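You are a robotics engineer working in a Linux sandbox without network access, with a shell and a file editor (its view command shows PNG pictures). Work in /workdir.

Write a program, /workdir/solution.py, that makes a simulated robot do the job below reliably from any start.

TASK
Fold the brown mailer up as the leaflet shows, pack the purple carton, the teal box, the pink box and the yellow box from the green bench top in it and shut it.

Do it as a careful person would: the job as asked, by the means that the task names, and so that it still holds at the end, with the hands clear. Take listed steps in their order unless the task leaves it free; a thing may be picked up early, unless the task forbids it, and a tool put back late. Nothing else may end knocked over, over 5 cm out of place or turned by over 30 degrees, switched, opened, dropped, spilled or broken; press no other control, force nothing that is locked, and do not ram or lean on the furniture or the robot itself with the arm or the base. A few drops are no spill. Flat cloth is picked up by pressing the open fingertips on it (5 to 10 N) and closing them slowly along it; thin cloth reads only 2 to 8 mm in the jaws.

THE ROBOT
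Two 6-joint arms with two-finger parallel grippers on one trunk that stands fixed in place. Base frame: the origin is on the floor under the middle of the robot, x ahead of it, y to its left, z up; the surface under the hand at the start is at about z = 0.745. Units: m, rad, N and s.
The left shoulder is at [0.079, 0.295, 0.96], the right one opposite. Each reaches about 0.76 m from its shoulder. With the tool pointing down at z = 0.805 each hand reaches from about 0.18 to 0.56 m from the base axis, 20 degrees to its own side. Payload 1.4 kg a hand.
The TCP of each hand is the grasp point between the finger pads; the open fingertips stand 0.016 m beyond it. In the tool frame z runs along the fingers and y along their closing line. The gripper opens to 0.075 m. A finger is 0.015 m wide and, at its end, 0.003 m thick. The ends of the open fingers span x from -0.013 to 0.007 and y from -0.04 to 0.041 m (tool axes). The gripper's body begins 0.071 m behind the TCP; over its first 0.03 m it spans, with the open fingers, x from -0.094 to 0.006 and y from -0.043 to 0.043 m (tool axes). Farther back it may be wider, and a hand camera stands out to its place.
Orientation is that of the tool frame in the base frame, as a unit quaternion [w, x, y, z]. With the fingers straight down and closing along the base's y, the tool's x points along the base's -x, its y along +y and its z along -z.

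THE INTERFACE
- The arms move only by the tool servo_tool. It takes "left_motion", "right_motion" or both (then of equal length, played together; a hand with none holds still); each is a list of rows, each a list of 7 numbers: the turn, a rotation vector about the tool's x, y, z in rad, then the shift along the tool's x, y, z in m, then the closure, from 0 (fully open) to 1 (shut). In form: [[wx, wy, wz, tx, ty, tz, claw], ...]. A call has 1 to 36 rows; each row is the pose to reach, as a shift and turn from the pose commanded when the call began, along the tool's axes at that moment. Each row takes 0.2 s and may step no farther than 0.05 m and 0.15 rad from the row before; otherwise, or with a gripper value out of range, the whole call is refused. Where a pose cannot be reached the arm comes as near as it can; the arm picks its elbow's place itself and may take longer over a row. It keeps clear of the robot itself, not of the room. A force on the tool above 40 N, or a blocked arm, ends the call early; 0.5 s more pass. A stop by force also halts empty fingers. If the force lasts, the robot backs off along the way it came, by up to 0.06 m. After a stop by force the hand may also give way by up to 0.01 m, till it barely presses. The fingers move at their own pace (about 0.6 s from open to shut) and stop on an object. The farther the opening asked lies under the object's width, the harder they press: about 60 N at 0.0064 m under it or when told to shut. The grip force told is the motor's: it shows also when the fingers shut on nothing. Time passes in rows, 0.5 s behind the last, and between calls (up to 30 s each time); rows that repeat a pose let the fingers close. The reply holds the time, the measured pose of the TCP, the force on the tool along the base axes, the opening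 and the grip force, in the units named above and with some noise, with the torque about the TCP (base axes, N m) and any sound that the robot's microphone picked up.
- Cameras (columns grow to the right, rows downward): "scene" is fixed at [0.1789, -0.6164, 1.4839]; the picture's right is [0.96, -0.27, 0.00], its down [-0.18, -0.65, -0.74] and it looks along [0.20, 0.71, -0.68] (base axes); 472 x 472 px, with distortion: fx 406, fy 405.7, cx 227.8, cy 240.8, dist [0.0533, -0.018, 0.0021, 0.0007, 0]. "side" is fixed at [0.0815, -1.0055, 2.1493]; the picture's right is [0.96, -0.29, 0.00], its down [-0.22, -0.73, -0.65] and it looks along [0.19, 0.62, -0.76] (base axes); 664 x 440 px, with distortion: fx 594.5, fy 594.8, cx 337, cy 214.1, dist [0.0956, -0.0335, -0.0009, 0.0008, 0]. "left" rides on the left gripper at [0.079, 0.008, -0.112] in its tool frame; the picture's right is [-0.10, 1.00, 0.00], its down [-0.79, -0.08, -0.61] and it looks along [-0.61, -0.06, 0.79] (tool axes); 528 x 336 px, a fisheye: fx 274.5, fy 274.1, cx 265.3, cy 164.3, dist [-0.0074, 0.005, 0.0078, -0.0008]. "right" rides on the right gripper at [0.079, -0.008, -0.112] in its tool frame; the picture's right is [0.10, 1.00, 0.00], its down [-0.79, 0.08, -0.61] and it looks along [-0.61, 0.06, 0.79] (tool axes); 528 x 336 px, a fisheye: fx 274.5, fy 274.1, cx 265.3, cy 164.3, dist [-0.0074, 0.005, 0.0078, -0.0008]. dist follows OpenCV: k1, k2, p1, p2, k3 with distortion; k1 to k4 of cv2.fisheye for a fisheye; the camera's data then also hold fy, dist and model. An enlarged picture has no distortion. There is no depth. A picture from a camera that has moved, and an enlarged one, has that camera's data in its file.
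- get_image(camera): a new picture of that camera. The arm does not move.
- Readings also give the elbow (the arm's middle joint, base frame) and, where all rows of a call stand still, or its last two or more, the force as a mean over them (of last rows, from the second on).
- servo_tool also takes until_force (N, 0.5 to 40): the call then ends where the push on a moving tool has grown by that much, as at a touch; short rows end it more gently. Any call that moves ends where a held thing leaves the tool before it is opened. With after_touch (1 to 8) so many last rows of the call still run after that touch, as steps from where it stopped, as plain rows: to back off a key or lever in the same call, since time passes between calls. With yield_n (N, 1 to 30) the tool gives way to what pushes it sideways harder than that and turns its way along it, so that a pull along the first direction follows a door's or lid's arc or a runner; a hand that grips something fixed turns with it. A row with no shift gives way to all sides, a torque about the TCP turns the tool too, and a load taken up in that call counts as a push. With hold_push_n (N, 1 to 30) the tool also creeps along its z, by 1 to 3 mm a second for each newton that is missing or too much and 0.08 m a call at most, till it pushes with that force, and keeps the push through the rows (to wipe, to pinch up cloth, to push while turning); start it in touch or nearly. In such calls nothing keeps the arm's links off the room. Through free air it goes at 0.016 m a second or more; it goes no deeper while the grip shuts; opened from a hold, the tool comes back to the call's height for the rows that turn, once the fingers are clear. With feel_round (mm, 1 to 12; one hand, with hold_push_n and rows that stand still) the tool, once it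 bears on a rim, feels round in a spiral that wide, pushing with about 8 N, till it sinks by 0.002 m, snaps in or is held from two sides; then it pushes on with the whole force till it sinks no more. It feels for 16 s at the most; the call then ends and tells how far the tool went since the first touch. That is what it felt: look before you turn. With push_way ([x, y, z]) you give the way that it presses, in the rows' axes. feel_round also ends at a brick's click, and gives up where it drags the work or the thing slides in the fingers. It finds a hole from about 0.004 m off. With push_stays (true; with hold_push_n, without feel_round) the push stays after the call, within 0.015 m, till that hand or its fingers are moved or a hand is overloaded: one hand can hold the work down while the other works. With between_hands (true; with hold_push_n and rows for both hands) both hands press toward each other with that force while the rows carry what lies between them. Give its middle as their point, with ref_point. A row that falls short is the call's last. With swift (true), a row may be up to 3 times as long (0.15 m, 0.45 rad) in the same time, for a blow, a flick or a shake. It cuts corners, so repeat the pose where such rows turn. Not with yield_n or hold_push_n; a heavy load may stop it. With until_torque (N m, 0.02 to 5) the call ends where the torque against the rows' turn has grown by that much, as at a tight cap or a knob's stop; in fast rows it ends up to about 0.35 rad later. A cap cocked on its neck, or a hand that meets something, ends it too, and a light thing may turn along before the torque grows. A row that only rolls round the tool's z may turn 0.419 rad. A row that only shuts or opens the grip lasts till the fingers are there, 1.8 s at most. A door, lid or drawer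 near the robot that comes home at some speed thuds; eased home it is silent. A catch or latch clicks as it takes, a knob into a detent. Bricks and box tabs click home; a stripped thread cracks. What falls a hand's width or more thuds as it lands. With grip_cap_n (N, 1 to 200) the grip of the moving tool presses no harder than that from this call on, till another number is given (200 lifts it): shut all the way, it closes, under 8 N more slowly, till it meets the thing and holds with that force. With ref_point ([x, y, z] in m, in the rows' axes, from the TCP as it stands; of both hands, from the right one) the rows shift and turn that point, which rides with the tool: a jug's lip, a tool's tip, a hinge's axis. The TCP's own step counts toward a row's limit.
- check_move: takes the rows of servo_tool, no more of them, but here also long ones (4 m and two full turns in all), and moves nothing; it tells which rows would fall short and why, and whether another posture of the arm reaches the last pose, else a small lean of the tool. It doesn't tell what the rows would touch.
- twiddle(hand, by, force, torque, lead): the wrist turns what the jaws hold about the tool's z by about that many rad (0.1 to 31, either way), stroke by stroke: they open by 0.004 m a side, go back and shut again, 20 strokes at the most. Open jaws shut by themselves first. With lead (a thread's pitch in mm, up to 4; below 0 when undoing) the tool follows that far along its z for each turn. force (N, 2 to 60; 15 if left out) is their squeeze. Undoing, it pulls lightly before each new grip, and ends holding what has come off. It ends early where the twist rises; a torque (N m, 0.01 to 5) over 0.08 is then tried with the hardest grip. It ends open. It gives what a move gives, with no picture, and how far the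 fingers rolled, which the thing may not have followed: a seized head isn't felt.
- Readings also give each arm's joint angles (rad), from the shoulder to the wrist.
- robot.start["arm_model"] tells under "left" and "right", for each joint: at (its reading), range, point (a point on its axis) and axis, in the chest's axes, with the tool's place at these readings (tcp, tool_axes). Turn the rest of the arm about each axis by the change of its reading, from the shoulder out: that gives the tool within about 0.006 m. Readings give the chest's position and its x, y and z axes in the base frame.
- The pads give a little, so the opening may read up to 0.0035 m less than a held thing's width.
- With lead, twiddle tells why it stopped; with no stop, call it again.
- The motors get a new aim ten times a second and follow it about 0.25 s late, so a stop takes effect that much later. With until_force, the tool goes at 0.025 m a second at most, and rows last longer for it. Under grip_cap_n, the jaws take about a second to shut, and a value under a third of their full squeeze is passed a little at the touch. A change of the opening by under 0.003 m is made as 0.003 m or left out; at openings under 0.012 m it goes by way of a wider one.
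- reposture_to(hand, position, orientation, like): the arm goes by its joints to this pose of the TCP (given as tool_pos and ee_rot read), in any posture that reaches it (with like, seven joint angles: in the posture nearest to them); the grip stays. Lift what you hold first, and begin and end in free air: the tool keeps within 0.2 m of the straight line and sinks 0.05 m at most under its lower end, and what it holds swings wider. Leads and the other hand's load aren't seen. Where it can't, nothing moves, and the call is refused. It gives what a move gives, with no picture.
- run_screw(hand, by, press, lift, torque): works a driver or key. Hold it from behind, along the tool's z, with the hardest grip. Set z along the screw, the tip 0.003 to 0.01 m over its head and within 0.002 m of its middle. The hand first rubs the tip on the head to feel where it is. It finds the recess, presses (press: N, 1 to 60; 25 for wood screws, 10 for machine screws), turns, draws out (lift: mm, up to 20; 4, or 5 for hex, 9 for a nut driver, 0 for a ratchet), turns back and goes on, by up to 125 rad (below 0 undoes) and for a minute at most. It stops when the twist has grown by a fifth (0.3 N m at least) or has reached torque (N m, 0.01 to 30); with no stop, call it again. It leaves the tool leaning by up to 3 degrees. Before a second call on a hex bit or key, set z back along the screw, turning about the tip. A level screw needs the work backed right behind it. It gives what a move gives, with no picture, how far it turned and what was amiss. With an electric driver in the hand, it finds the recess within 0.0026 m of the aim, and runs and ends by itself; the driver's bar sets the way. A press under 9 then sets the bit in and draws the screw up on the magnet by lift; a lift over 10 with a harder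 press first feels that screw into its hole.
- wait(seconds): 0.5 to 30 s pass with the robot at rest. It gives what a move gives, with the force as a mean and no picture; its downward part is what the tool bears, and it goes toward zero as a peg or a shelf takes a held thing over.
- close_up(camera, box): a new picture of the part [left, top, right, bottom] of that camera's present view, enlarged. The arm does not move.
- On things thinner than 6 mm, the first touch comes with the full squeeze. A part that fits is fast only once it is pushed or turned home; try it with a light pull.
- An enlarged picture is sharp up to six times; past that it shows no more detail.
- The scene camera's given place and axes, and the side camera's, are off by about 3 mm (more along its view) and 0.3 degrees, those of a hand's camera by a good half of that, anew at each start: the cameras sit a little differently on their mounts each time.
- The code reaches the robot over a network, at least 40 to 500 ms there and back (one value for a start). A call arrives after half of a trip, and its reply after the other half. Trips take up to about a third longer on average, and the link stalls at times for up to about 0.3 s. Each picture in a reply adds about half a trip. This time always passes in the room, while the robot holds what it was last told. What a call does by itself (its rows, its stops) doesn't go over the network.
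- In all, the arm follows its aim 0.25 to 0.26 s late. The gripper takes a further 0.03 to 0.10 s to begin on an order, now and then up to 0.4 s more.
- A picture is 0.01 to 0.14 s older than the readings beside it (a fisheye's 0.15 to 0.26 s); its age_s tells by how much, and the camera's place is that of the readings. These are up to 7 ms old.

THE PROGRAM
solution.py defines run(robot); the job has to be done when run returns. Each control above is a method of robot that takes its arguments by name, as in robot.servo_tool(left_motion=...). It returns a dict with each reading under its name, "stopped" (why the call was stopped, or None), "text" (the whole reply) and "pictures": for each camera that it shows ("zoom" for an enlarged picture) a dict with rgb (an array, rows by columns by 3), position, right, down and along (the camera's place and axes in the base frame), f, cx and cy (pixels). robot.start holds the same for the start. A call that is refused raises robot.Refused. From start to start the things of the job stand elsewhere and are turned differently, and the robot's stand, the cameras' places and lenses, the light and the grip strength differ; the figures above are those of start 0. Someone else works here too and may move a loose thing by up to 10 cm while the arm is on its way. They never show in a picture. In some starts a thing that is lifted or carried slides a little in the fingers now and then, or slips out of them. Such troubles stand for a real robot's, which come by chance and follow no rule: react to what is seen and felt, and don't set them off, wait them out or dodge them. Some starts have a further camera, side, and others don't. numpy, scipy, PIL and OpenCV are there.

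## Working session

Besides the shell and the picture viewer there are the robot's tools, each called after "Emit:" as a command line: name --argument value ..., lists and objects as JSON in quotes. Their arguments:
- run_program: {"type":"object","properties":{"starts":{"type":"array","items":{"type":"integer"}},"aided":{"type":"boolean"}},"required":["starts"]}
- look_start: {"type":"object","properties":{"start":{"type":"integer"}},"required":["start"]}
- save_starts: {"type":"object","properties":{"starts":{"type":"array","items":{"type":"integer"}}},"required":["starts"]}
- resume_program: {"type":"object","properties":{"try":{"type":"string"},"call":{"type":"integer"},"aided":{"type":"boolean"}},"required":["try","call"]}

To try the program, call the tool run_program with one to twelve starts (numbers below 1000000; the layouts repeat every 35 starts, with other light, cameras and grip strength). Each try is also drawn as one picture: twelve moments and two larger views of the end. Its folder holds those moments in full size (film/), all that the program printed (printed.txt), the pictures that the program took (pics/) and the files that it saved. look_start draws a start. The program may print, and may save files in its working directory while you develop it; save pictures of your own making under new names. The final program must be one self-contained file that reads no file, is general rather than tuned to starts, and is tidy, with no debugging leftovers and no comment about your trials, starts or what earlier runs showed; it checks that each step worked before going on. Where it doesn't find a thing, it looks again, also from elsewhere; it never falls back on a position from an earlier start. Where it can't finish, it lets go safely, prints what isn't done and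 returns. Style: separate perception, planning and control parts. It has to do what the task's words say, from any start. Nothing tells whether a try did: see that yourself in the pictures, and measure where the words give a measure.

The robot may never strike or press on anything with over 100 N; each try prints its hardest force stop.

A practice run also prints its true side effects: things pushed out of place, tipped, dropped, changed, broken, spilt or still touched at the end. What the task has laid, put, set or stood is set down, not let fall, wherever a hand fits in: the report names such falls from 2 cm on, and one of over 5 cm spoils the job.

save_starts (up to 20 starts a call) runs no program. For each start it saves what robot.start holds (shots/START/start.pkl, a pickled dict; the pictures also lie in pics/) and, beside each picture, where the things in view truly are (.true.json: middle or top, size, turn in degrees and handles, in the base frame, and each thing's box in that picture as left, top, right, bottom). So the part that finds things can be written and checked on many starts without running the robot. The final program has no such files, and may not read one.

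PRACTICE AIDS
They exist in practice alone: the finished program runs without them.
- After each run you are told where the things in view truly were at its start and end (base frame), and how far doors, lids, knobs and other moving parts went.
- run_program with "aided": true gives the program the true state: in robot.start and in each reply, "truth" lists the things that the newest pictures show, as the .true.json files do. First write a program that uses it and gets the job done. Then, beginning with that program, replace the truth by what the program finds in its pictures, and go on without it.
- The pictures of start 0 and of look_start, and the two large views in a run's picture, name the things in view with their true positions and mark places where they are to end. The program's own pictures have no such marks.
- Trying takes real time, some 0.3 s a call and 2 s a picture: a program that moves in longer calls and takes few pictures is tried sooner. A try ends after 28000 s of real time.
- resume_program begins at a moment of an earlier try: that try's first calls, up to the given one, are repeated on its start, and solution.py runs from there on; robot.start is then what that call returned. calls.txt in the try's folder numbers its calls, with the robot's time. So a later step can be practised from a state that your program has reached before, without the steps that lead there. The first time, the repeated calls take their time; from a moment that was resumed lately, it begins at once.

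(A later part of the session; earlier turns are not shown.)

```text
truly, at the start (base frame, m): brown mailer middle [0.434, -0.046, 0.746], turned -60.0 degrees; purple carton middle [0.734, -0.324, 0.759], turned -156.0 degrees; brown mailer inside top [0.438, -0.044, 0.748], turned -60.0 degrees; teal box middle [0.646, -0.239, 0.753], turned -98.0 degrees; pink box middle [0.555, 0.272, 0.753], turned -33.0 degrees; yellow box middle [0.373, 0.295, 0.753], turned 22.0 degrees; brown mailer left wall top middle [0.35, 0.102, 0.746], turned to 0.0 degrees (shut 90.0, open 0.0); brown mailer left inner wall middle [0.332, 0.133, 0.746], turned to 0.0 degrees (shut 90.0, open 0.0); brown mailer left outer wall middle [0.368, 0.069, 0.746], turned to -0.0 degrees (shut 90.0, open 0.0); brown mailer left front ear middle [0.294, 0.014, 0.746], turned to -0.0 degrees (shut 90.0, open 0.0); brown mailer left back ear middle [0.453, 0.105, 0.746], turned to 0.0 degrees (shut 90.0, open 0.0); brown mailer front wall middle [0.354, -0.092, 0.746], turned to 0.0 degrees (shut 90.0, open 0.0); brown mailer right front ear middle [0.415, -0.197, 0.746], turned to -0.0 degrees (shut 90.0, open 0.0); brown mailer back wall middle [0.515, 0.001, 0.746], turned to -0.0 degrees (shut 90.0, open 0.0); brown mailer left lid wing middle [0.539, 0.143, 0.746], turned to 0.0 degrees (shut 90.0, open 0.0); brown mailer right outer wall middle [0.5, -0.161, 0.746], turned to -0.0 degrees (shut 90.0, open 0.0)
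truly, at the end (base frame, m): brown mailer middle [0.389, -0.065, 0.746], turned -95.0 degrees; purple carton middle [0.341, 0.368, 0.759], turned -78.0 degrees; brown mailer inside top [0.393, -0.065, 0.748], turned -95.0 degrees; teal box middle [0.592, 0.362, 0.753], turned -77.0 degrees; pink box middle [0.512, 0.361, 0.753], turned -78.0 degrees; yellow box middle [0.433, 0.363, 0.753], turned 103.0 degrees; brown mailer right wall top middle [0.377, -0.204, 0.803], turned to 44.1 degrees (shut 90.0, open 0.0); brown mailer right inner wall middle [0.38, -0.172, 0.815], turned to 68.9 degrees (shut 90.0, open 0.0); brown mailer right lid wing middle [0.466, -0.181, 0.871], turned to 30.9 degrees (shut 90.0, open 0.0); brown mailer right outer wall middle [0.379, -0.184, 0.773], turned to 51.7 degrees (shut 90.0, open 0.0); brown mailer right front ear middle [0.344, -0.155, 0.783], turned to 91.8 degrees (shut 90.0, open 0.0); brown mailer right back ear middle [0.421, -0.163, 0.784], turned to 90.4 degrees (shut 90.0, open 0.0); brown mailer left inner wall middle [0.402, 0.08, 0.829], turned to 64.3 degrees (shut 90.0, open 0.0); brown mailer left wall top middle [0.402, 0.086, 0.794], turned to -0.9 degrees (shut 90.0, open 0.0); brown mailer left outer wall middle [0.4, 0.058, 0.769], turned to 42.1 degrees (shut 90.0, open 0.0); brown mailer left front ear middle [0.36, 0.033, 0.783], turned to 90.1 degrees (shut 90.0, open 0.0)
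truly, parts that move: brown mailer left wall top turns from 90 (shut) to 0 (open) degrees: 0 at the start, -20.1 to 98.4 on the way, -0.9 at the end; brown mailer left inner wall turns from 90 (shut) to 0 (open) degrees: 0 at the start, 0 to 128.7 on the way, 64.3 at the end; brown mailer left outer wall turns from 90 (shut) to 0 (open) degrees: -0 at the start, -0 to 90.4 on the way, 42.1 at the end; brown mailer left front ear turns from 90 (shut) to 0 (open) degrees: -0 at the start, -4.9 to 160.2 on the way, 90.1 at the end; brown mailer left back ear turns from 90 (shut) to 0 (open) degrees: 0 at the start, -3.1 to 151.9 on the way, 90.2 at the end; brown mailer front wall turns from 90 (shut) to 0 (open) degrees: 0 at the start, 0 to 137.2 on the way, 81.8 at the end; brown mailer right front ear turns from 90 (shut) to 0 (open) degrees: -0 at the start, -4.9 to 162.4 on the way, 91.8 at the end; brown mailer back wall turns from 90 (shut) to 0 (open) degrees: -0 at the start, -3.2 to 138 on the way, 77.8 at the end
Trying again: a pose is out of reach.
Trying again: the left side wall is not between the fingers.
Trying again: the left side wall is not between the fingers.
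Trying again: the left side wall is not between the fingers.
Trying again: the right hand has met something.
Stopped in roll the side walls in: the left side wall is not locked

start 21: the program ran to its end; ended at 788 s after 437 calls; force stops 0; side effects: none; picture: runs/073_start21/film.png
truly, at the start (base frame, m): brown mailer middle [0.319, -0.107, 0.746], turned -91.0 degrees; purple carton middle [0.205, -0.401, 0.759], turned -131.0 degrees; brown mailer inside top [0.323, -0.108, 0.748], turned -91.0 degrees; teal box middle [0.469, -0.407, 0.753], turned -118.0 degrees; pink box middle [0.418, 0.184, 0.753], turned -13.0 degrees; yellow box middle [0.531, 0.131, 0.753], turned 114.0 degrees; brown mailer right wall top middle [0.316, -0.277, 0.746], turned to 0.0 degrees (shut 90.0, open 0.0); brown mailer right outer wall middle [0.317, -0.24, 0.746], turned to -0.0 degrees (shut 90.0, open 0.0); brown mailer left wall top middle [0.323, 0.062, 0.746], turned to 0.0 degrees (shut 90.0, open 0.0); brown mailer left outer wall middle [0.322, 0.025, 0.746], turned to -0.0 degrees (shut 90.0, open 0.0); brown mailer right inner wall middle [0.315, -0.314, 0.746], turned to 0.0 degrees (shut 90.0, open 0.0); brown mailer left front ear middle [0.23, 0.016, 0.746], turned to -0.0 degrees (shut 90.0, open 0.0); brown mailer left inner wall middle [0.323, 0.099, 0.746], turned to 0.0 degrees (shut 90.0, open 0.0); brown mailer right front ear middle [0.225, -0.227, 0.746], turned to -0.0 degrees (shut 90.0, open 0.0); brown mailer right back ear middle [0.409, -0.231, 0.746], turned to 0.0 degrees (shut 90.0, open 0.0); brown mailer left back ear middle [0.413, 0.012, 0.746], turned to 0.0 degrees (shut 90.0, open 0.0)
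truly, at the end (base frame, m): brown mailer middle [0.385, 0.003, 0.746], turned -88.0 degrees; purple carton middle [0.313, 0.358, 0.759], turned -74.0 degrees; brown mailer inside top [0.389, 0.003, 0.748], turned -88.0 degrees; teal box middle [0.565, 0.359, 0.753], turned -75.0 degrees; pink box middle [0.405, 0.357, 0.753], turned 106.0 degrees; yellow box middle [0.486, 0.359, 0.753], turned 107.0 degrees; brown mailer left inner wall middle [0.379, 0.209, 0.747], turned to -0.0 degrees (shut 90.0, open 0.0); brown mailer left wall top middle [0.38, 0.173, 0.747], turned to 0.6 degrees (shut 90.0, open 0.0); brown mailer right wall top middle [0.389, -0.143, 0.8], turned to 5.4 degrees (shut 90.0, open 0.0); brown mailer right inner wall middle [0.389, -0.124, 0.828], turned to 76.5 degrees (shut 90.0, open 0.0); brown mailer left lid wing middle [0.476, 0.118, 0.867], turned to -0.5 degrees (shut 90.0, open 0.0); brown mailer left front ear middle [0.345, 0.097, 0.783], turned to 89.8 degrees (shut 90.0, open 0.0); brown mailer left outer wall middle [0.381, 0.135, 0.747], turned to 0.1 degrees (shut 90.0, open 0.0); brown mailer left back ear middle [0.423, 0.1, 0.784], turned to 87.1 degrees (shut 90.0, open 0.0); brown mailer right outer wall middle [0.389, -0.118, 0.772], turned to 47.6 degrees (shut 90.0, open 0.0); brown mailer right front ear middle [0.35, -0.092, 0.783], turned to 91.7 degrees (shut 90.0, open 0.0)
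truly, parts that move: brown mailer right wall top turns from 90 (shut) to 0 (open) degrees: 0 at the start, -18.8 to 99.2 on the way, 5.4 at the end; brown mailer right outer wall turns from 90 (shut) to 0 (open) degrees: -0 at the start, -0 to 90.6 on the way, 47.6 at the end; brown mailer left wall top turns from 90 (shut) to 0 (open) degrees: 0 at the start, 0 to 1.1 on the way, 0.6 at the end; brown mailer left outer wall turns from 90 (shut) to 0 (open) degrees: -0 at the start, -0 to 4.7 on the way, 0.1 at the end; brown mailer right inner wall turns from 90 (shut) to 0 (open) degrees: 0 at the start, 0 to 131.1 on the way, 76.5 at the end; brown mailer left front ear turns from 90 (shut) to 0 (open) degrees: -0 at the start, -5 to 160.9 on the way, 89.8 at the end; brown mailer left inner wall turns from 90 (shut) to 0 (open) degrees: 0 at the start, -0.1 to 0 on the way, -0 at the end; brown mailer right front ear turns from 90 (shut) to 0 (open) degrees: -0 at the start, -5 to 163.8 on the way, 91.7 at the end
Trying again: the purple carton is not in the jaws.
Trying again: stopped in row 6 (right hand): the arm was blocked; the commanded pose is now the measured one.
Trying again: the right side wall is not between the fingers.
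Trying again: the right side wall is not between the fingers.
Trying again: the right side wall is not between the fingers.
Stopped in roll the side walls in: the right side wall is not locked

start 7: the program ran to its end; ended at 1229 s after 631 calls; force stops 0; side effects: none; picture: runs/073_start7/film.png
truly, at the start (base frame, m): brown mailer middle [0.436, 0.059, 0.746], turned -104.0 degrees; purple carton middle [0.679, -0.209, 0.759], turned -124.0 degrees; brown mailer inside top [0.439, 0.058, 0.748], turned -104.0 degrees; teal box middle [0.552, -0.23, 0.753], turned -134.0 degrees; pink box middle [0.373, 0.38, 0.753], turned 81.0 degrees; yellow box middle [0.361, 0.295, 0.753], turned 167.0 degrees; brown mailer left front ear middle [0.376, 0.199, 0.746], turned to -0.0 degrees (shut 90.0, open 0.0); brown mailer front wall middle [0.346, 0.081, 0.746], turned to 0.0 degrees (shut 90.0, open 0.0); brown mailer left outer wall middle [0.468, 0.187, 0.746], turned to -0.0 degrees (shut 90.0, open 0.0); brown mailer left wall top middle [0.477, 0.223, 0.746], turned to 0.0 degrees (shut 90.0, open 0.0); brown mailer right front ear middle [0.317, -0.037, 0.746], turned to -0.0 degrees (shut 90.0, open 0.0); brown mailer left inner wall middle [0.486, 0.259, 0.746], turned to 0.0 degrees (shut 90.0, open 0.0); brown mailer right outer wall middle [0.403, -0.07, 0.746], turned to -0.0 degrees (shut 90.0, open 0.0); brown mailer left back ear middle [0.554, 0.154, 0.746], turned to 0.0 degrees (shut 90.0, open 0.0); brown mailer back wall middle [0.526, 0.036, 0.746], turned to -0.0 degrees (shut 90.0, open 0.0); brown mailer right inner wall middle [0.385, -0.142, 0.746], turned to 0.0 degrees (shut 90.0, open 0.0)
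truly, at the end (base frame, m): brown mailer middle [0.4, 0.006, 0.746], turned -88.0 degrees; purple carton middle [0.434, -0.029, 0.762], turned 176.0 degrees; brown mailer inside top [0.404, 0.006, 0.748], turned -88.0 degrees; teal box middle [0.397, 0.075, 0.768], turned 94.0 degrees; pink box middle [0.391, 0.021, 0.756], turned 143.0 degrees; yellow box middle [0.383, -0.048, 0.756], turned -87.0 degrees; brown mailer left wall top middle [0.397, 0.101, 0.815], turned to 88.9 degrees (shut 90.0, open 0.0); brown mailer left front ear middle [0.364, 0.1, 0.779], turned to 89.5 degrees (shut 90.0, open 0.0); brown mailer left outer wall middle [0.397, 0.104, 0.781], turned to 89.6 degrees (shut 90.0, open 0.0); brown mailer left inner wall middle [0.397, 0.097, 0.781], turned to 90.5 degrees (shut 90.0, open 0.0); brown mailer left lid wing middle [0.395, 0.077, 0.807], turned to 129.3 degrees (shut 90.0, open 0.0); brown mailer right wall top middle [0.403, -0.089, 0.815], turned to 77.4 degrees (shut 90.0, open 0.0); brown mailer right outer wall middle [0.403, -0.093, 0.781], turned to 89.7 degrees (shut 90.0, open 0.0); brown mailer right lid wing middle [0.399, -0.076, 0.801], turned to 101.0 degrees (shut 90.0, open 0.0); brown mailer right inner wall middle [0.403, -0.085, 0.783], turned to 101.9 degrees (shut 90.0, open 0.0); brown mailer tuck flap middle [0.344, 0.004, 0.806], turned to 99.7 degrees (shut 90.0, open 0.0)
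truly, parts that move: brown mailer left front ear turns from 90 (shut) to 0 (open) degrees: -0 at the start, -7.1 to 159.6 on the way, 89.5 at the end; brown mailer front wall turns from 90 (shut) to 0 (open) degrees: 0 at the start, 0 to 138.4 on the way, 89.3 at the end; brown mailer left outer wall turns from 90 (shut) to 0 (open) degrees: -0 at the start, -0 to 90.4 on the way, 89.6 at the end; brown mailer left wall top turns from 90 (shut) to 0 (open) degrees: 0 at the start, 0 to 98.8 on the way, 88.9 at the end; brown mailer right front ear turns from 90 (shut) to 0 (open) degrees: -0 at the start, -7.1 to 160.8 on the way, 89.5 at the end; brown mailer left inner wall turns from 90 (shut) to 0 (open) degrees: 0 at the start, 0 to 109.8 on the way, 90.5 at the end; brown mailer right outer wall turns from 90 (shut) to 0 (open) degrees: -0 at the start, -0 to 90.4 on the way, 89.7 at the end; brown mailer left back ear turns from 90 (shut) to 0 (open) degrees: 0 at the start, -2.6 to 150 on the way, 89.5 at the end
Trying again: the teal box is not in the jaws.
Stopped in fold the lid's flaps and shut it: the lid is not shut

start 14: the program ran to its end; ended at 917 s after 450 calls; force stops 0; side effects: none; picture: runs/073_start14/film.png
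truly, at the start (base frame, m): brown mailer middle [0.421, -0.035, 0.746], turned -95.0 degrees; purple carton middle [0.645, -0.241, 0.759], turned -104.0 degrees; brown mailer inside top [0.425, -0.035, 0.748], turned -95.0 degrees; teal box middle [0.679, -0.337, 0.753], turned 113.0 degrees; pink box middle [0.689, 0.142, 0.753], turned -81.0 degrees; yellow box middle [0.687, 0.26, 0.753], turned 175.0 degrees; brown mailer right inner wall middle [0.404, -0.241, 0.746], turned to 0.0 degrees (shut 90.0, open 0.0); brown mailer left inner wall middle [0.438, 0.171, 0.746], turned to 0.0 degrees (shut 90.0, open 0.0); brown mailer right wall top middle [0.407, -0.204, 0.746], turned to 0.0 degrees (shut 90.0, open 0.0); brown mailer right front ear middle [0.32, -0.149, 0.746], turned to -0.0 degrees (shut 90.0, open 0.0); brown mailer left wall top middle [0.435, 0.134, 0.746], turned to 0.0 degrees (shut 90.0, open 0.0); brown mailer left front ear middle [0.34, 0.093, 0.746], turned to -0.0 degrees (shut 90.0, open 0.0); brown mailer right outer wall middle [0.41, -0.167, 0.746], turned to -0.0 degrees (shut 90.0, open 0.0); brown mailer left outer wall middle [0.432, 0.097, 0.746], turned to -0.0 degrees (shut 90.0, open 0.0)
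truly, at the end (base frame, m): brown mailer middle [0.409, -0.006, 0.746], turned -84.0 degrees; purple carton middle [0.338, 0.418, 0.759], turned -76.0 degrees; brown mailer inside top [0.413, -0.005, 0.748], turned -84.0 degrees; teal box middle [0.588, 0.417, 0.753], turned 106.0 degrees; pink box middle [0.513, 0.419, 0.753], turned -76.0 degrees; yellow box middle [0.432, 0.418, 0.753], turned -75.0 degrees; brown mailer left inner wall middle [0.387, 0.2, 0.747], turned to -0.1 degrees (shut 90.0, open 0.0); brown mailer left wall top middle [0.391, 0.163, 0.747], turned to 0.5 degrees (shut 90.0, open 0.0); brown mailer right wall top middle [0.425, -0.148, 0.803], turned to 5.0 degrees (shut 90.0, open 0.0); brown mailer right inner wall middle [0.422, -0.127, 0.83], turned to 76.4 degrees (shut 90.0, open 0.0); brown mailer left lid wing middle [0.492, 0.116, 0.866], turned to -0.7 degrees (shut 90.0, open 0.0); brown mailer left outer wall middle [0.395, 0.126, 0.747], turned to 0.1 degrees (shut 90.0, open 0.0); brown mailer left front ear middle [0.362, 0.085, 0.782], turned to 89.8 degrees (shut 90.0, open 0.0); brown mailer left back ear middle [0.439, 0.095, 0.784], turned to 84.6 degrees (shut 90.0, open 0.0); brown mailer right front ear middle [0.382, -0.104, 0.782], turned to 90.4 degrees (shut 90.0, open 0.0); brown mailer right outer wall middle [0.422, -0.125, 0.773], turned to 51.3 degrees (shut 90.0, open 0.0)
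truly, parts that move: brown mailer right inner wall turns from 90 (shut) to 0 (open) degrees: 0 at the start, 0 to 128.4 on the way, 76.4 at the end; brown mailer left inner wall turns from 90 (shut) to 0 (open) degrees: 0 at the start, -0.1 to 0 on the way, -0.1 at the end; brown mailer right wall top turns from 90 (shut) to 0 (open) degrees: 0 at the start, -15.7 to 71.1 on the way, 5 at the end; brown mailer right front ear turns from 90 (shut) to 0 (open) degrees: -0 at the start, -6.2 to 159.6 on the way, 90.4 at the end; brown mailer left wall top turns from 90 (shut) to 0 (open) degrees: 0 at the start, 0 to 0.9 on the way, 0.5 at the end; brown mailer left front ear turns from 90 (shut) to 0 (open) degrees: -0 at the start, -6.2 to 160.5 on the way, 89.8 at the end; brown mailer right outer wall turns from 90 (shut) to 0 (open) degrees: -0 at the start, -0 to 90.4 on the way, 51.3 at the end; brown mailer left outer wall turns from 90 (shut) to 0 (open) degrees: -0 at the start, -0 to 4.4 on the way, 0.1 at the end
Trying again: stopped in row 5 (right hand): the arm was blocked; the commanded pose is now the measured one.
Trying again: the right side wall is not between the fingers.
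Trying again: the right side wall is not between the fingers.
Trying again: the right side wall is not between the fingers.
Stopped in roll the side walls in: the right side wall is not locked
```

```bash
cd /workdir; for s in 1 24 3 9 20 8 0 25 19 21 7 14; do echo "#### $s"; grep -E '!!|== END' runs/073_start$s/log.txt | cut -c1-230; done
```

```text
#### 1
#337 664s !! heard: click, click stopped in row 6 (right hand): the force on the tool passed its limit at 40 N (the readings are from after the stop); the commanded pose is now the measured one
#492 913s LOOK shut_lid d(-0.0 -1.2 -0.6) lid=-4/-15 tuck=-4/0 Lwing=2/-0 Rwing=34/32 mis 0.013 0.6s !! OFF
#507 942s !! PRINT Trying again: the left wing is not folded.
#512 955s !! PRINT Stopped in fold the lid's flaps and shut it: the lid is not shut
#### 24
#195 395s !! stopped in row 5 (right hand): the arm was blocked (hand on something outside); the commanded pose is now the measured one
#197 398s !! failed push_over stopped in row 5 (right hand): the arm was blocked (hand on something outside); the commanded pose is now the measured one
#197 398s !! PRINT Trying again: stopped in row 5 (right hand): the arm was blocked (hand on something outside); the commanded pose is now the measured one.
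#285 629s !! stopped in row 25 (right hand): the force on the tool passed its limit at 40 N (the readings are from after the stop); the commanded pose is now the measured one
#300 670s LOOK fold_ears d(1.1 -0.0 0.4) f=80/90 b=66/66 Lfe=106/91 Lbe=95/90 mis 0.002 0.9s !! OFF
#386 880s LOOK roll_sides d(1.8 -0.7 -0.1) Router=50/52 f=85/81 b=70/82 mis 0.042 0.6s !! OFF
#386 880s !! PRINT Trying again: the right side wall has sprung back.
#396 898s LOOK roll_sides d(0.3 -1.4 -0.4) Router=49/52 f=85/81 b=70/82 Rtop=60/35 Rinner=51/72 mis 0.039 0.9s !! OFF
#413 918s LOOK hold_back_ear d(0.3 23.7 -39.7) b=75/82 mis 0.067 0.2s !! OFF
#418 942s !! PRINT Trying again: the right side wall is not between the fingers.
#430 960s LOOK roll_sides d(-0.8 -0.5 0.3) Router=45/48 f=66/65 b=69/75 Rtop=58/35 Rinner=53/72 mis 0.036 0.9s !! OFF
#446 997s !! PRINT Trying again: the right side wall is not between the fingers.
#457 1014s LOOK roll_sides d(-1.4 -2.3 -0.2) Router=48/52 f=70/70 b=70/79 Rtop=54/30 Rinner=48/72 mis 0.032 0.8s !! OFF
#473 1049s !! PRINT Trying again: the right side wall is not between the fingers.
#484 1066s LOOK roll_sides d(-0.3 -1.7 0.1) Router=48/51 f=85/81 b=68/76 Rtop=51/15 Rinner=39/71 mis 0.034 0.8s !! OFF
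#484 1066s !! PRINT Stopped in roll the side walls in: the right side wall is not locked
#### 3
#325 630s !! stopped in row 9 (right hand): the held thing left the tool; the commanded pose is now the measured one
#329 634s !! stopped in row 2 (right hand): the held thing left the tool; the commanded pose is now the measured one
#335 642s !! heard: click, click stopped in row 5 (right hand): the arm was blocked; the commanded pose is now the measured one
#337 644s !! failed lock_side stopped in row 5 (right hand): the arm was blocked; the commanded pose is now the measured one
#337 644s !! PRINT Trying again: stopped in row 5 (right hand): the arm was blocked; the commanded pose is now the measured one.
#348 658s LOOK roll_sides d(-0.3 -1.6 -1.1) Router=88/90 f=93/88 b=84/88 Rtop=62/79 Rinner=1/100 mis 0.021 1.1s !! OFF
#365 692s !! stopped in row 2 (left hand): the held thing left the tool; the commanded pose is now the measured one
#510 962s !! stopped in row 5 (right hand): the held thing left the tool; the commanded pose is now the measured one
#522 978s == END  {'Rfe': 90, 'Router': 90, 'Rtop': 76, 'Rinner': 103, 'f': 89, 'Lfe': 90, 'Rbe': 90, 'Louter': 90, 'b': 91, 'Ltop': 81, 'Linner': 99, 'Rwing': 100, 'Lbe': 90, 'lid': 84, 'Lwing': 106, 'tuck': 95}
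#### 9
#326 710s !! stopped in row 2 (right hand): the held thing left the tool; the commanded pose is now the measured one
#359 773s !! stopped in row 2 (left hand): the held thing left the tool; the commanded pose is now the measured one
#363 778s !! PRINT Trying again: the left side wall is not between the fingers.
#389 829s !! PRINT Trying again: the left side wall is not between the fingers.
#400 844s LOOK roll_sides d(0.0 -1.0 -0.8) Louter=41/60 f=91/91 b=87/88 Ltop=40/5 Linner=36/72 mis 0.023 0.9s !! OFF
#416 881s !! PRINT Trying again: the left side wall is not between the fingers.
#427 896s LOOK roll_sides d(0.4 -1.3 -1.5) Louter=48/54 f=96/91 b=90/90 Ltop=47/10 Linner=44/80 mis 0.018 0.9s !! OFF
#443 933s !! PRINT Trying again: the left side wall is not between the fingers.
#455 949s LOOK roll_sides d(0.0 -0.5 -0.4) Louter=49/52 f=91/91 b=89/90 Ltop=50/10 Linner=40/80 mis 0.023 0.8s !! OFF
#455 949s !! PRINT Stopped in roll the side walls in: the left side wall is not locked
#### 20
#82 123s !! PRINT Trying again: the yellow box is not in the jaws.
#485 958s LOOK shut_lid d(1.7 1.4 0.1) lid=-1/-13 tuck=-4/0 Lwing=3/-1 Rwing=33/30 mis 0.028 0.5s !! OFF
#500 989s !! PRINT Trying again: the left wing is not folded.
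#505 1001s !! PRINT Stopped in fold the lid's flaps and shut it: the lid is not shut
#### 8
#268 532s !! stopped in row 3 (right hand): the force on the tool passed its limit at 40 N (the readings are from after the stop); the commanded pose is now the measured one
#270 534s !! failed fold_ear stopped in row 3 (right hand): the force on the tool passed its limit at 40 N (the readings are from after the stop); the commanded pose is now the measured one
#270 534s !! PRINT Trying again: stopped in row 3 (right hand): the force on the tool passed its limit at 40 N (the readings are from after the stop); the commanded pose is now the measured one.
#346 686s !! PRINT Trying again: the right side wall is not between the fingers.
#372 730s !! stopped in row 8 (right hand): the held thing left the tool; the commanded pose is now the measured one
#405 788s !! stopped in row 2 (left hand): the held thing left the tool; the commanded pose is now the measured one
#565 1090s == END  {'Rfe': 90, 'Rtop': 81, 'Rinner': 98, 'Router': 90, 'f': 89, 'Lfe': 90, 'Louter': 90, 'Ltop': 82, 'Linner': 98, 'Rbe': 90, 'Lbe': 90, 'Rwing': 101, 'Lwing': 100, 'b': 91, 'lid': 91, 'tuck': 88}
#### 0
#384 698s !! stopped in row 4 (right hand): the arm was blocked; the commanded pose is now the measured one
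#386 699s !! failed lock_side stopped in row 4 (right hand): the arm was blocked; the commanded pose is now the measured one
#386 699s !! PRINT Trying again: stopped in row 4 (right hand): the arm was blocked; the commanded pose is now the measured one.
#397 713s LOOK roll_sides d(-0.1 -1.1 -0.8) Router=50/51 f=90/82 b=70/78 Rtop=55/39 Rinner=45/74 mis 0.034 0.9s !! OFF
#414 728s LOOK hold_back_ear d(-2.2 36.0 -39.8) b=74/81 mis 0.048 0.2s !! OFF
#419 749s !! PRINT Trying again: the right side wall is not between the fingers.
#430 763s LOOK roll_sides d(0.1 -0.4 0.2) Router=38/40 f=70/70 b=69/77 Rtop=60/39 Rinner=52/72 mis 0.043 0.9s !! OFF
#446 795s !! PRINT Trying again: the right side wall is not between the fingers.
#457 808s LOOK roll_sides d(-0.5 -1.0 0.2) Router=50/51 f=87/82 b=68/76 Rtop=41/25 Rinner=58/74 mis 0.035 1.1s !! OFF
#473 822s LOOK hold_back_ear d(-0.2 32.5 -36.8) b=74/81 mis 0.047 0.2s !! OFF
#478 844s !! PRINT Trying again: the right side wall is not between the fingers.
#489 859s !! PRINT Stopped in roll the side walls in: the right side wall is not locked
#### 25
#284 570s LOOK fold_ears d(-0.4 0.1 0.5) f=80/91 b=67/65 Lfe=103/92 Lbe=89/83 mis 0.003 1.0s !! OFF
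#371 761s LOOK roll_sides d(2.2 0.1 0.2) Router=50/51 f=81/82 b=68/82 mis 0.047 0.6s !! OFF
#371 761s !! PRINT Trying again: the right side wall has sprung back.
#380 776s LOOK roll_sides d(1.4 0.5 0.2) Router=50/51 f=86/82 b=68/82 Rtop=57/39 Rinner=51/68 mis 0.044 0.7s !! OFF
#397 794s LOOK hold_back_ear d(1.3 24.7 -24.0) b=86/80 mis 0.020 0.1s !! OFF
#402 818s !! PRINT Trying again: the right side wall is not between the fingers.
#413 833s LOOK roll_sides d(-1.5 0.6 0.3) Router=40/43 f=80/82 b=68/77 Rtop=48/13 Rinner=37/71 mis 0.052 0.9s !! OFF
#421 833s LOOK roll_sides d(-1.9 0.5 0.2) Router=40/43 f=80/82 b=68/77 Rtop=35/13 Rinner=51/71 mis 0.051 1.0s !! OFF
#438 857s LOOK hold_back_ear d(0.3 23.6 -15.4) b=94/80 mis 0.019 0.2s !! OFF
#443 882s !! PRINT Trying again: the right side wall is not between the fingers.
#471 915s LOOK hold_back_ear d(-0.1 15.4 -10.5) b=92/81 mis 0.031 0.1s !! OFF
#476 936s !! PRINT Trying again: the right side wall is not between the fingers.
#487 951s !! PRINT Stopped in roll the side walls in: the right side wall is not locked
#### 19
#236 451s !! failed fold_ear a pose is out of reach
#236 451s !! PRINT Trying again: a pose is out of reach.
#339 672s !! stopped in row 2 (right hand): the held thing left the tool; the commanded pose is now the measured one
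#373 732s !! PRINT Trying again: the left side wall is not between the fingers.
#406 782s !! PRINT Trying again: the left side wall is not between the fingers.
#417 796s LOOK roll_sides d(0.6 -1.0 -0.4) Louter=44/53 f=90/91 b=80/88 Ltop=42/6 Linner=36/72 mis 0.030 0.8s !! OFF
#433 825s !! PRINT Trying again: the left side wall is not between the fingers.
#444 840s LOOK roll_sides d(6.6 -1.3 0.4) Louter=37/42 f=81/82 b=71/84 Ltop=34/-1 Linner=30/64 mis 0.026 0.8s !! OFF
#448 850s !! PRINT Trying again: the right hand has met something.
#458 862s LOOK roll_sides d(5.7 -0.5 -0.1) Louter=38/42 f=81/82 b=71/78 Ltop=34/-1 Linner=30/64 mis 0.024 0.7s !! OFF
#458 862s !! PRINT Stopped in roll the side walls in: the left side wall is not locked
#### 21
#101 140s !! PRINT Trying again: the purple carton is not in the jaws.
#337 627s !! stopped in row 6 (right hand): the arm was blocked; the commanded pose is now the measured one
#339 628s !! failed lock_side stopped in row 6 (right hand): the arm was blocked; the commanded pose is now the measured one
#339 628s !! PRINT Trying again: stopped in row 6 (right hand): the arm was blocked; the commanded pose is now the measured one.
#341 632s !! stopped in row 4 (right hand): the held thing left the tool; the commanded pose is now the measured one
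#353 645s LOOK roll_sides d(-0.2 -1.5 0.2) Router=49/51 f=82/82 b=73/78 Rtop=70/58 Rinner=32/43 mis 0.002 0.9s !! OFF
#369 676s !! PRINT Trying again: the right side wall is not between the fingers.
#380 690s LOOK roll_sides d(-0.2 -0.5 0.4) Router=44/46 f=81/82 b=73/77 Rtop=59/9 Rinner=25/76 mis 0.002 0.8s !! OFF
#396 721s !! PRINT Trying again: the right side wall is not between the fingers.
#407 734s LOOK roll_sides d(-0.2 -1.1 0.1) Router=50/50 f=81/82 b=73/77 Rtop=58/6 Rinner=25/77 mis 0.004 0.8s !! OFF
#423 766s !! PRINT Trying again: the right side wall is not between the fingers.
#434 780s LOOK roll_sides d(-0.7 -1.0 -0.3) Router=45/48 f=82/82 b=72/77 Rtop=54/5 Rinner=30/76 mis 0.003 1.1s !! OFF
#434 780s !! PRINT Stopped in roll the side walls in: the right side wall is not locked
#### 7
#110 180s BOX teal False   !! OFF
#359 751s !! stopped in row 9 (right hand): the held thing left the tool; the commanded pose is now the measured one
#363 756s !! stopped in row 2 (right hand): the held thing left the tool; the commanded pose is now the measured one
#396 818s !! stopped in row 2 (left hand): the held thing left the tool; the commanded pose is now the measured one
#483 948s LOOK pack_box d(-1.7 19.6 -21.3)  mis 0.072 0.2s !! OFF
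#489 968s !! PRINT Trying again: the teal box is not in the jaws.
#522 1011s LOOK pack_box d(-2.1 27.5 -25.3)  mis 0.099 0.1s !! OFF
#616 1202s !! stopped in row 3 (right hand): the held thing left the tool; the commanded pose is now the measured one
#628 1220s !! PRINT Stopped in fold the lid's flaps and shut it: the lid is not shut
#### 14
#348 732s !! stopped in row 2 (right hand): the held thing left the tool; the commanded pose is now the measured one
#354 740s !! stopped in row 5 (right hand): the arm was blocked; the commanded pose is now the measured one
#356 742s !! failed lock_side stopped in row 5 (right hand): the arm was blocked; the commanded pose is now the measured one
#356 742s !! PRINT Trying again: stopped in row 5 (right hand): the arm was blocked; the commanded pose is now the measured one.
#367 758s LOOK roll_sides d(-1.3 0.0 -0.4) Router=49/52 f=81/82 b=78/79 Rtop=49/37 Rinner=59/73 mis 0.018 1.3s !! OFF
#382 788s !! PRINT Trying again: the right side wall is not between the fingers.
#409 840s !! PRINT Trying again: the right side wall is not between the fingers.
#421 856s LOOK roll_sides d(0.2 -0.8 -0.4) Router=49/51 f=87/82 b=73/78 Rtop=16/5 Rinner=67/76 mis 0.032 0.9s !! OFF
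#436 891s !! PRINT Trying again: the right side wall is not between the fingers.
#447 907s !! PRINT Stopped in roll the side walls in: the right side wall is not locked
```

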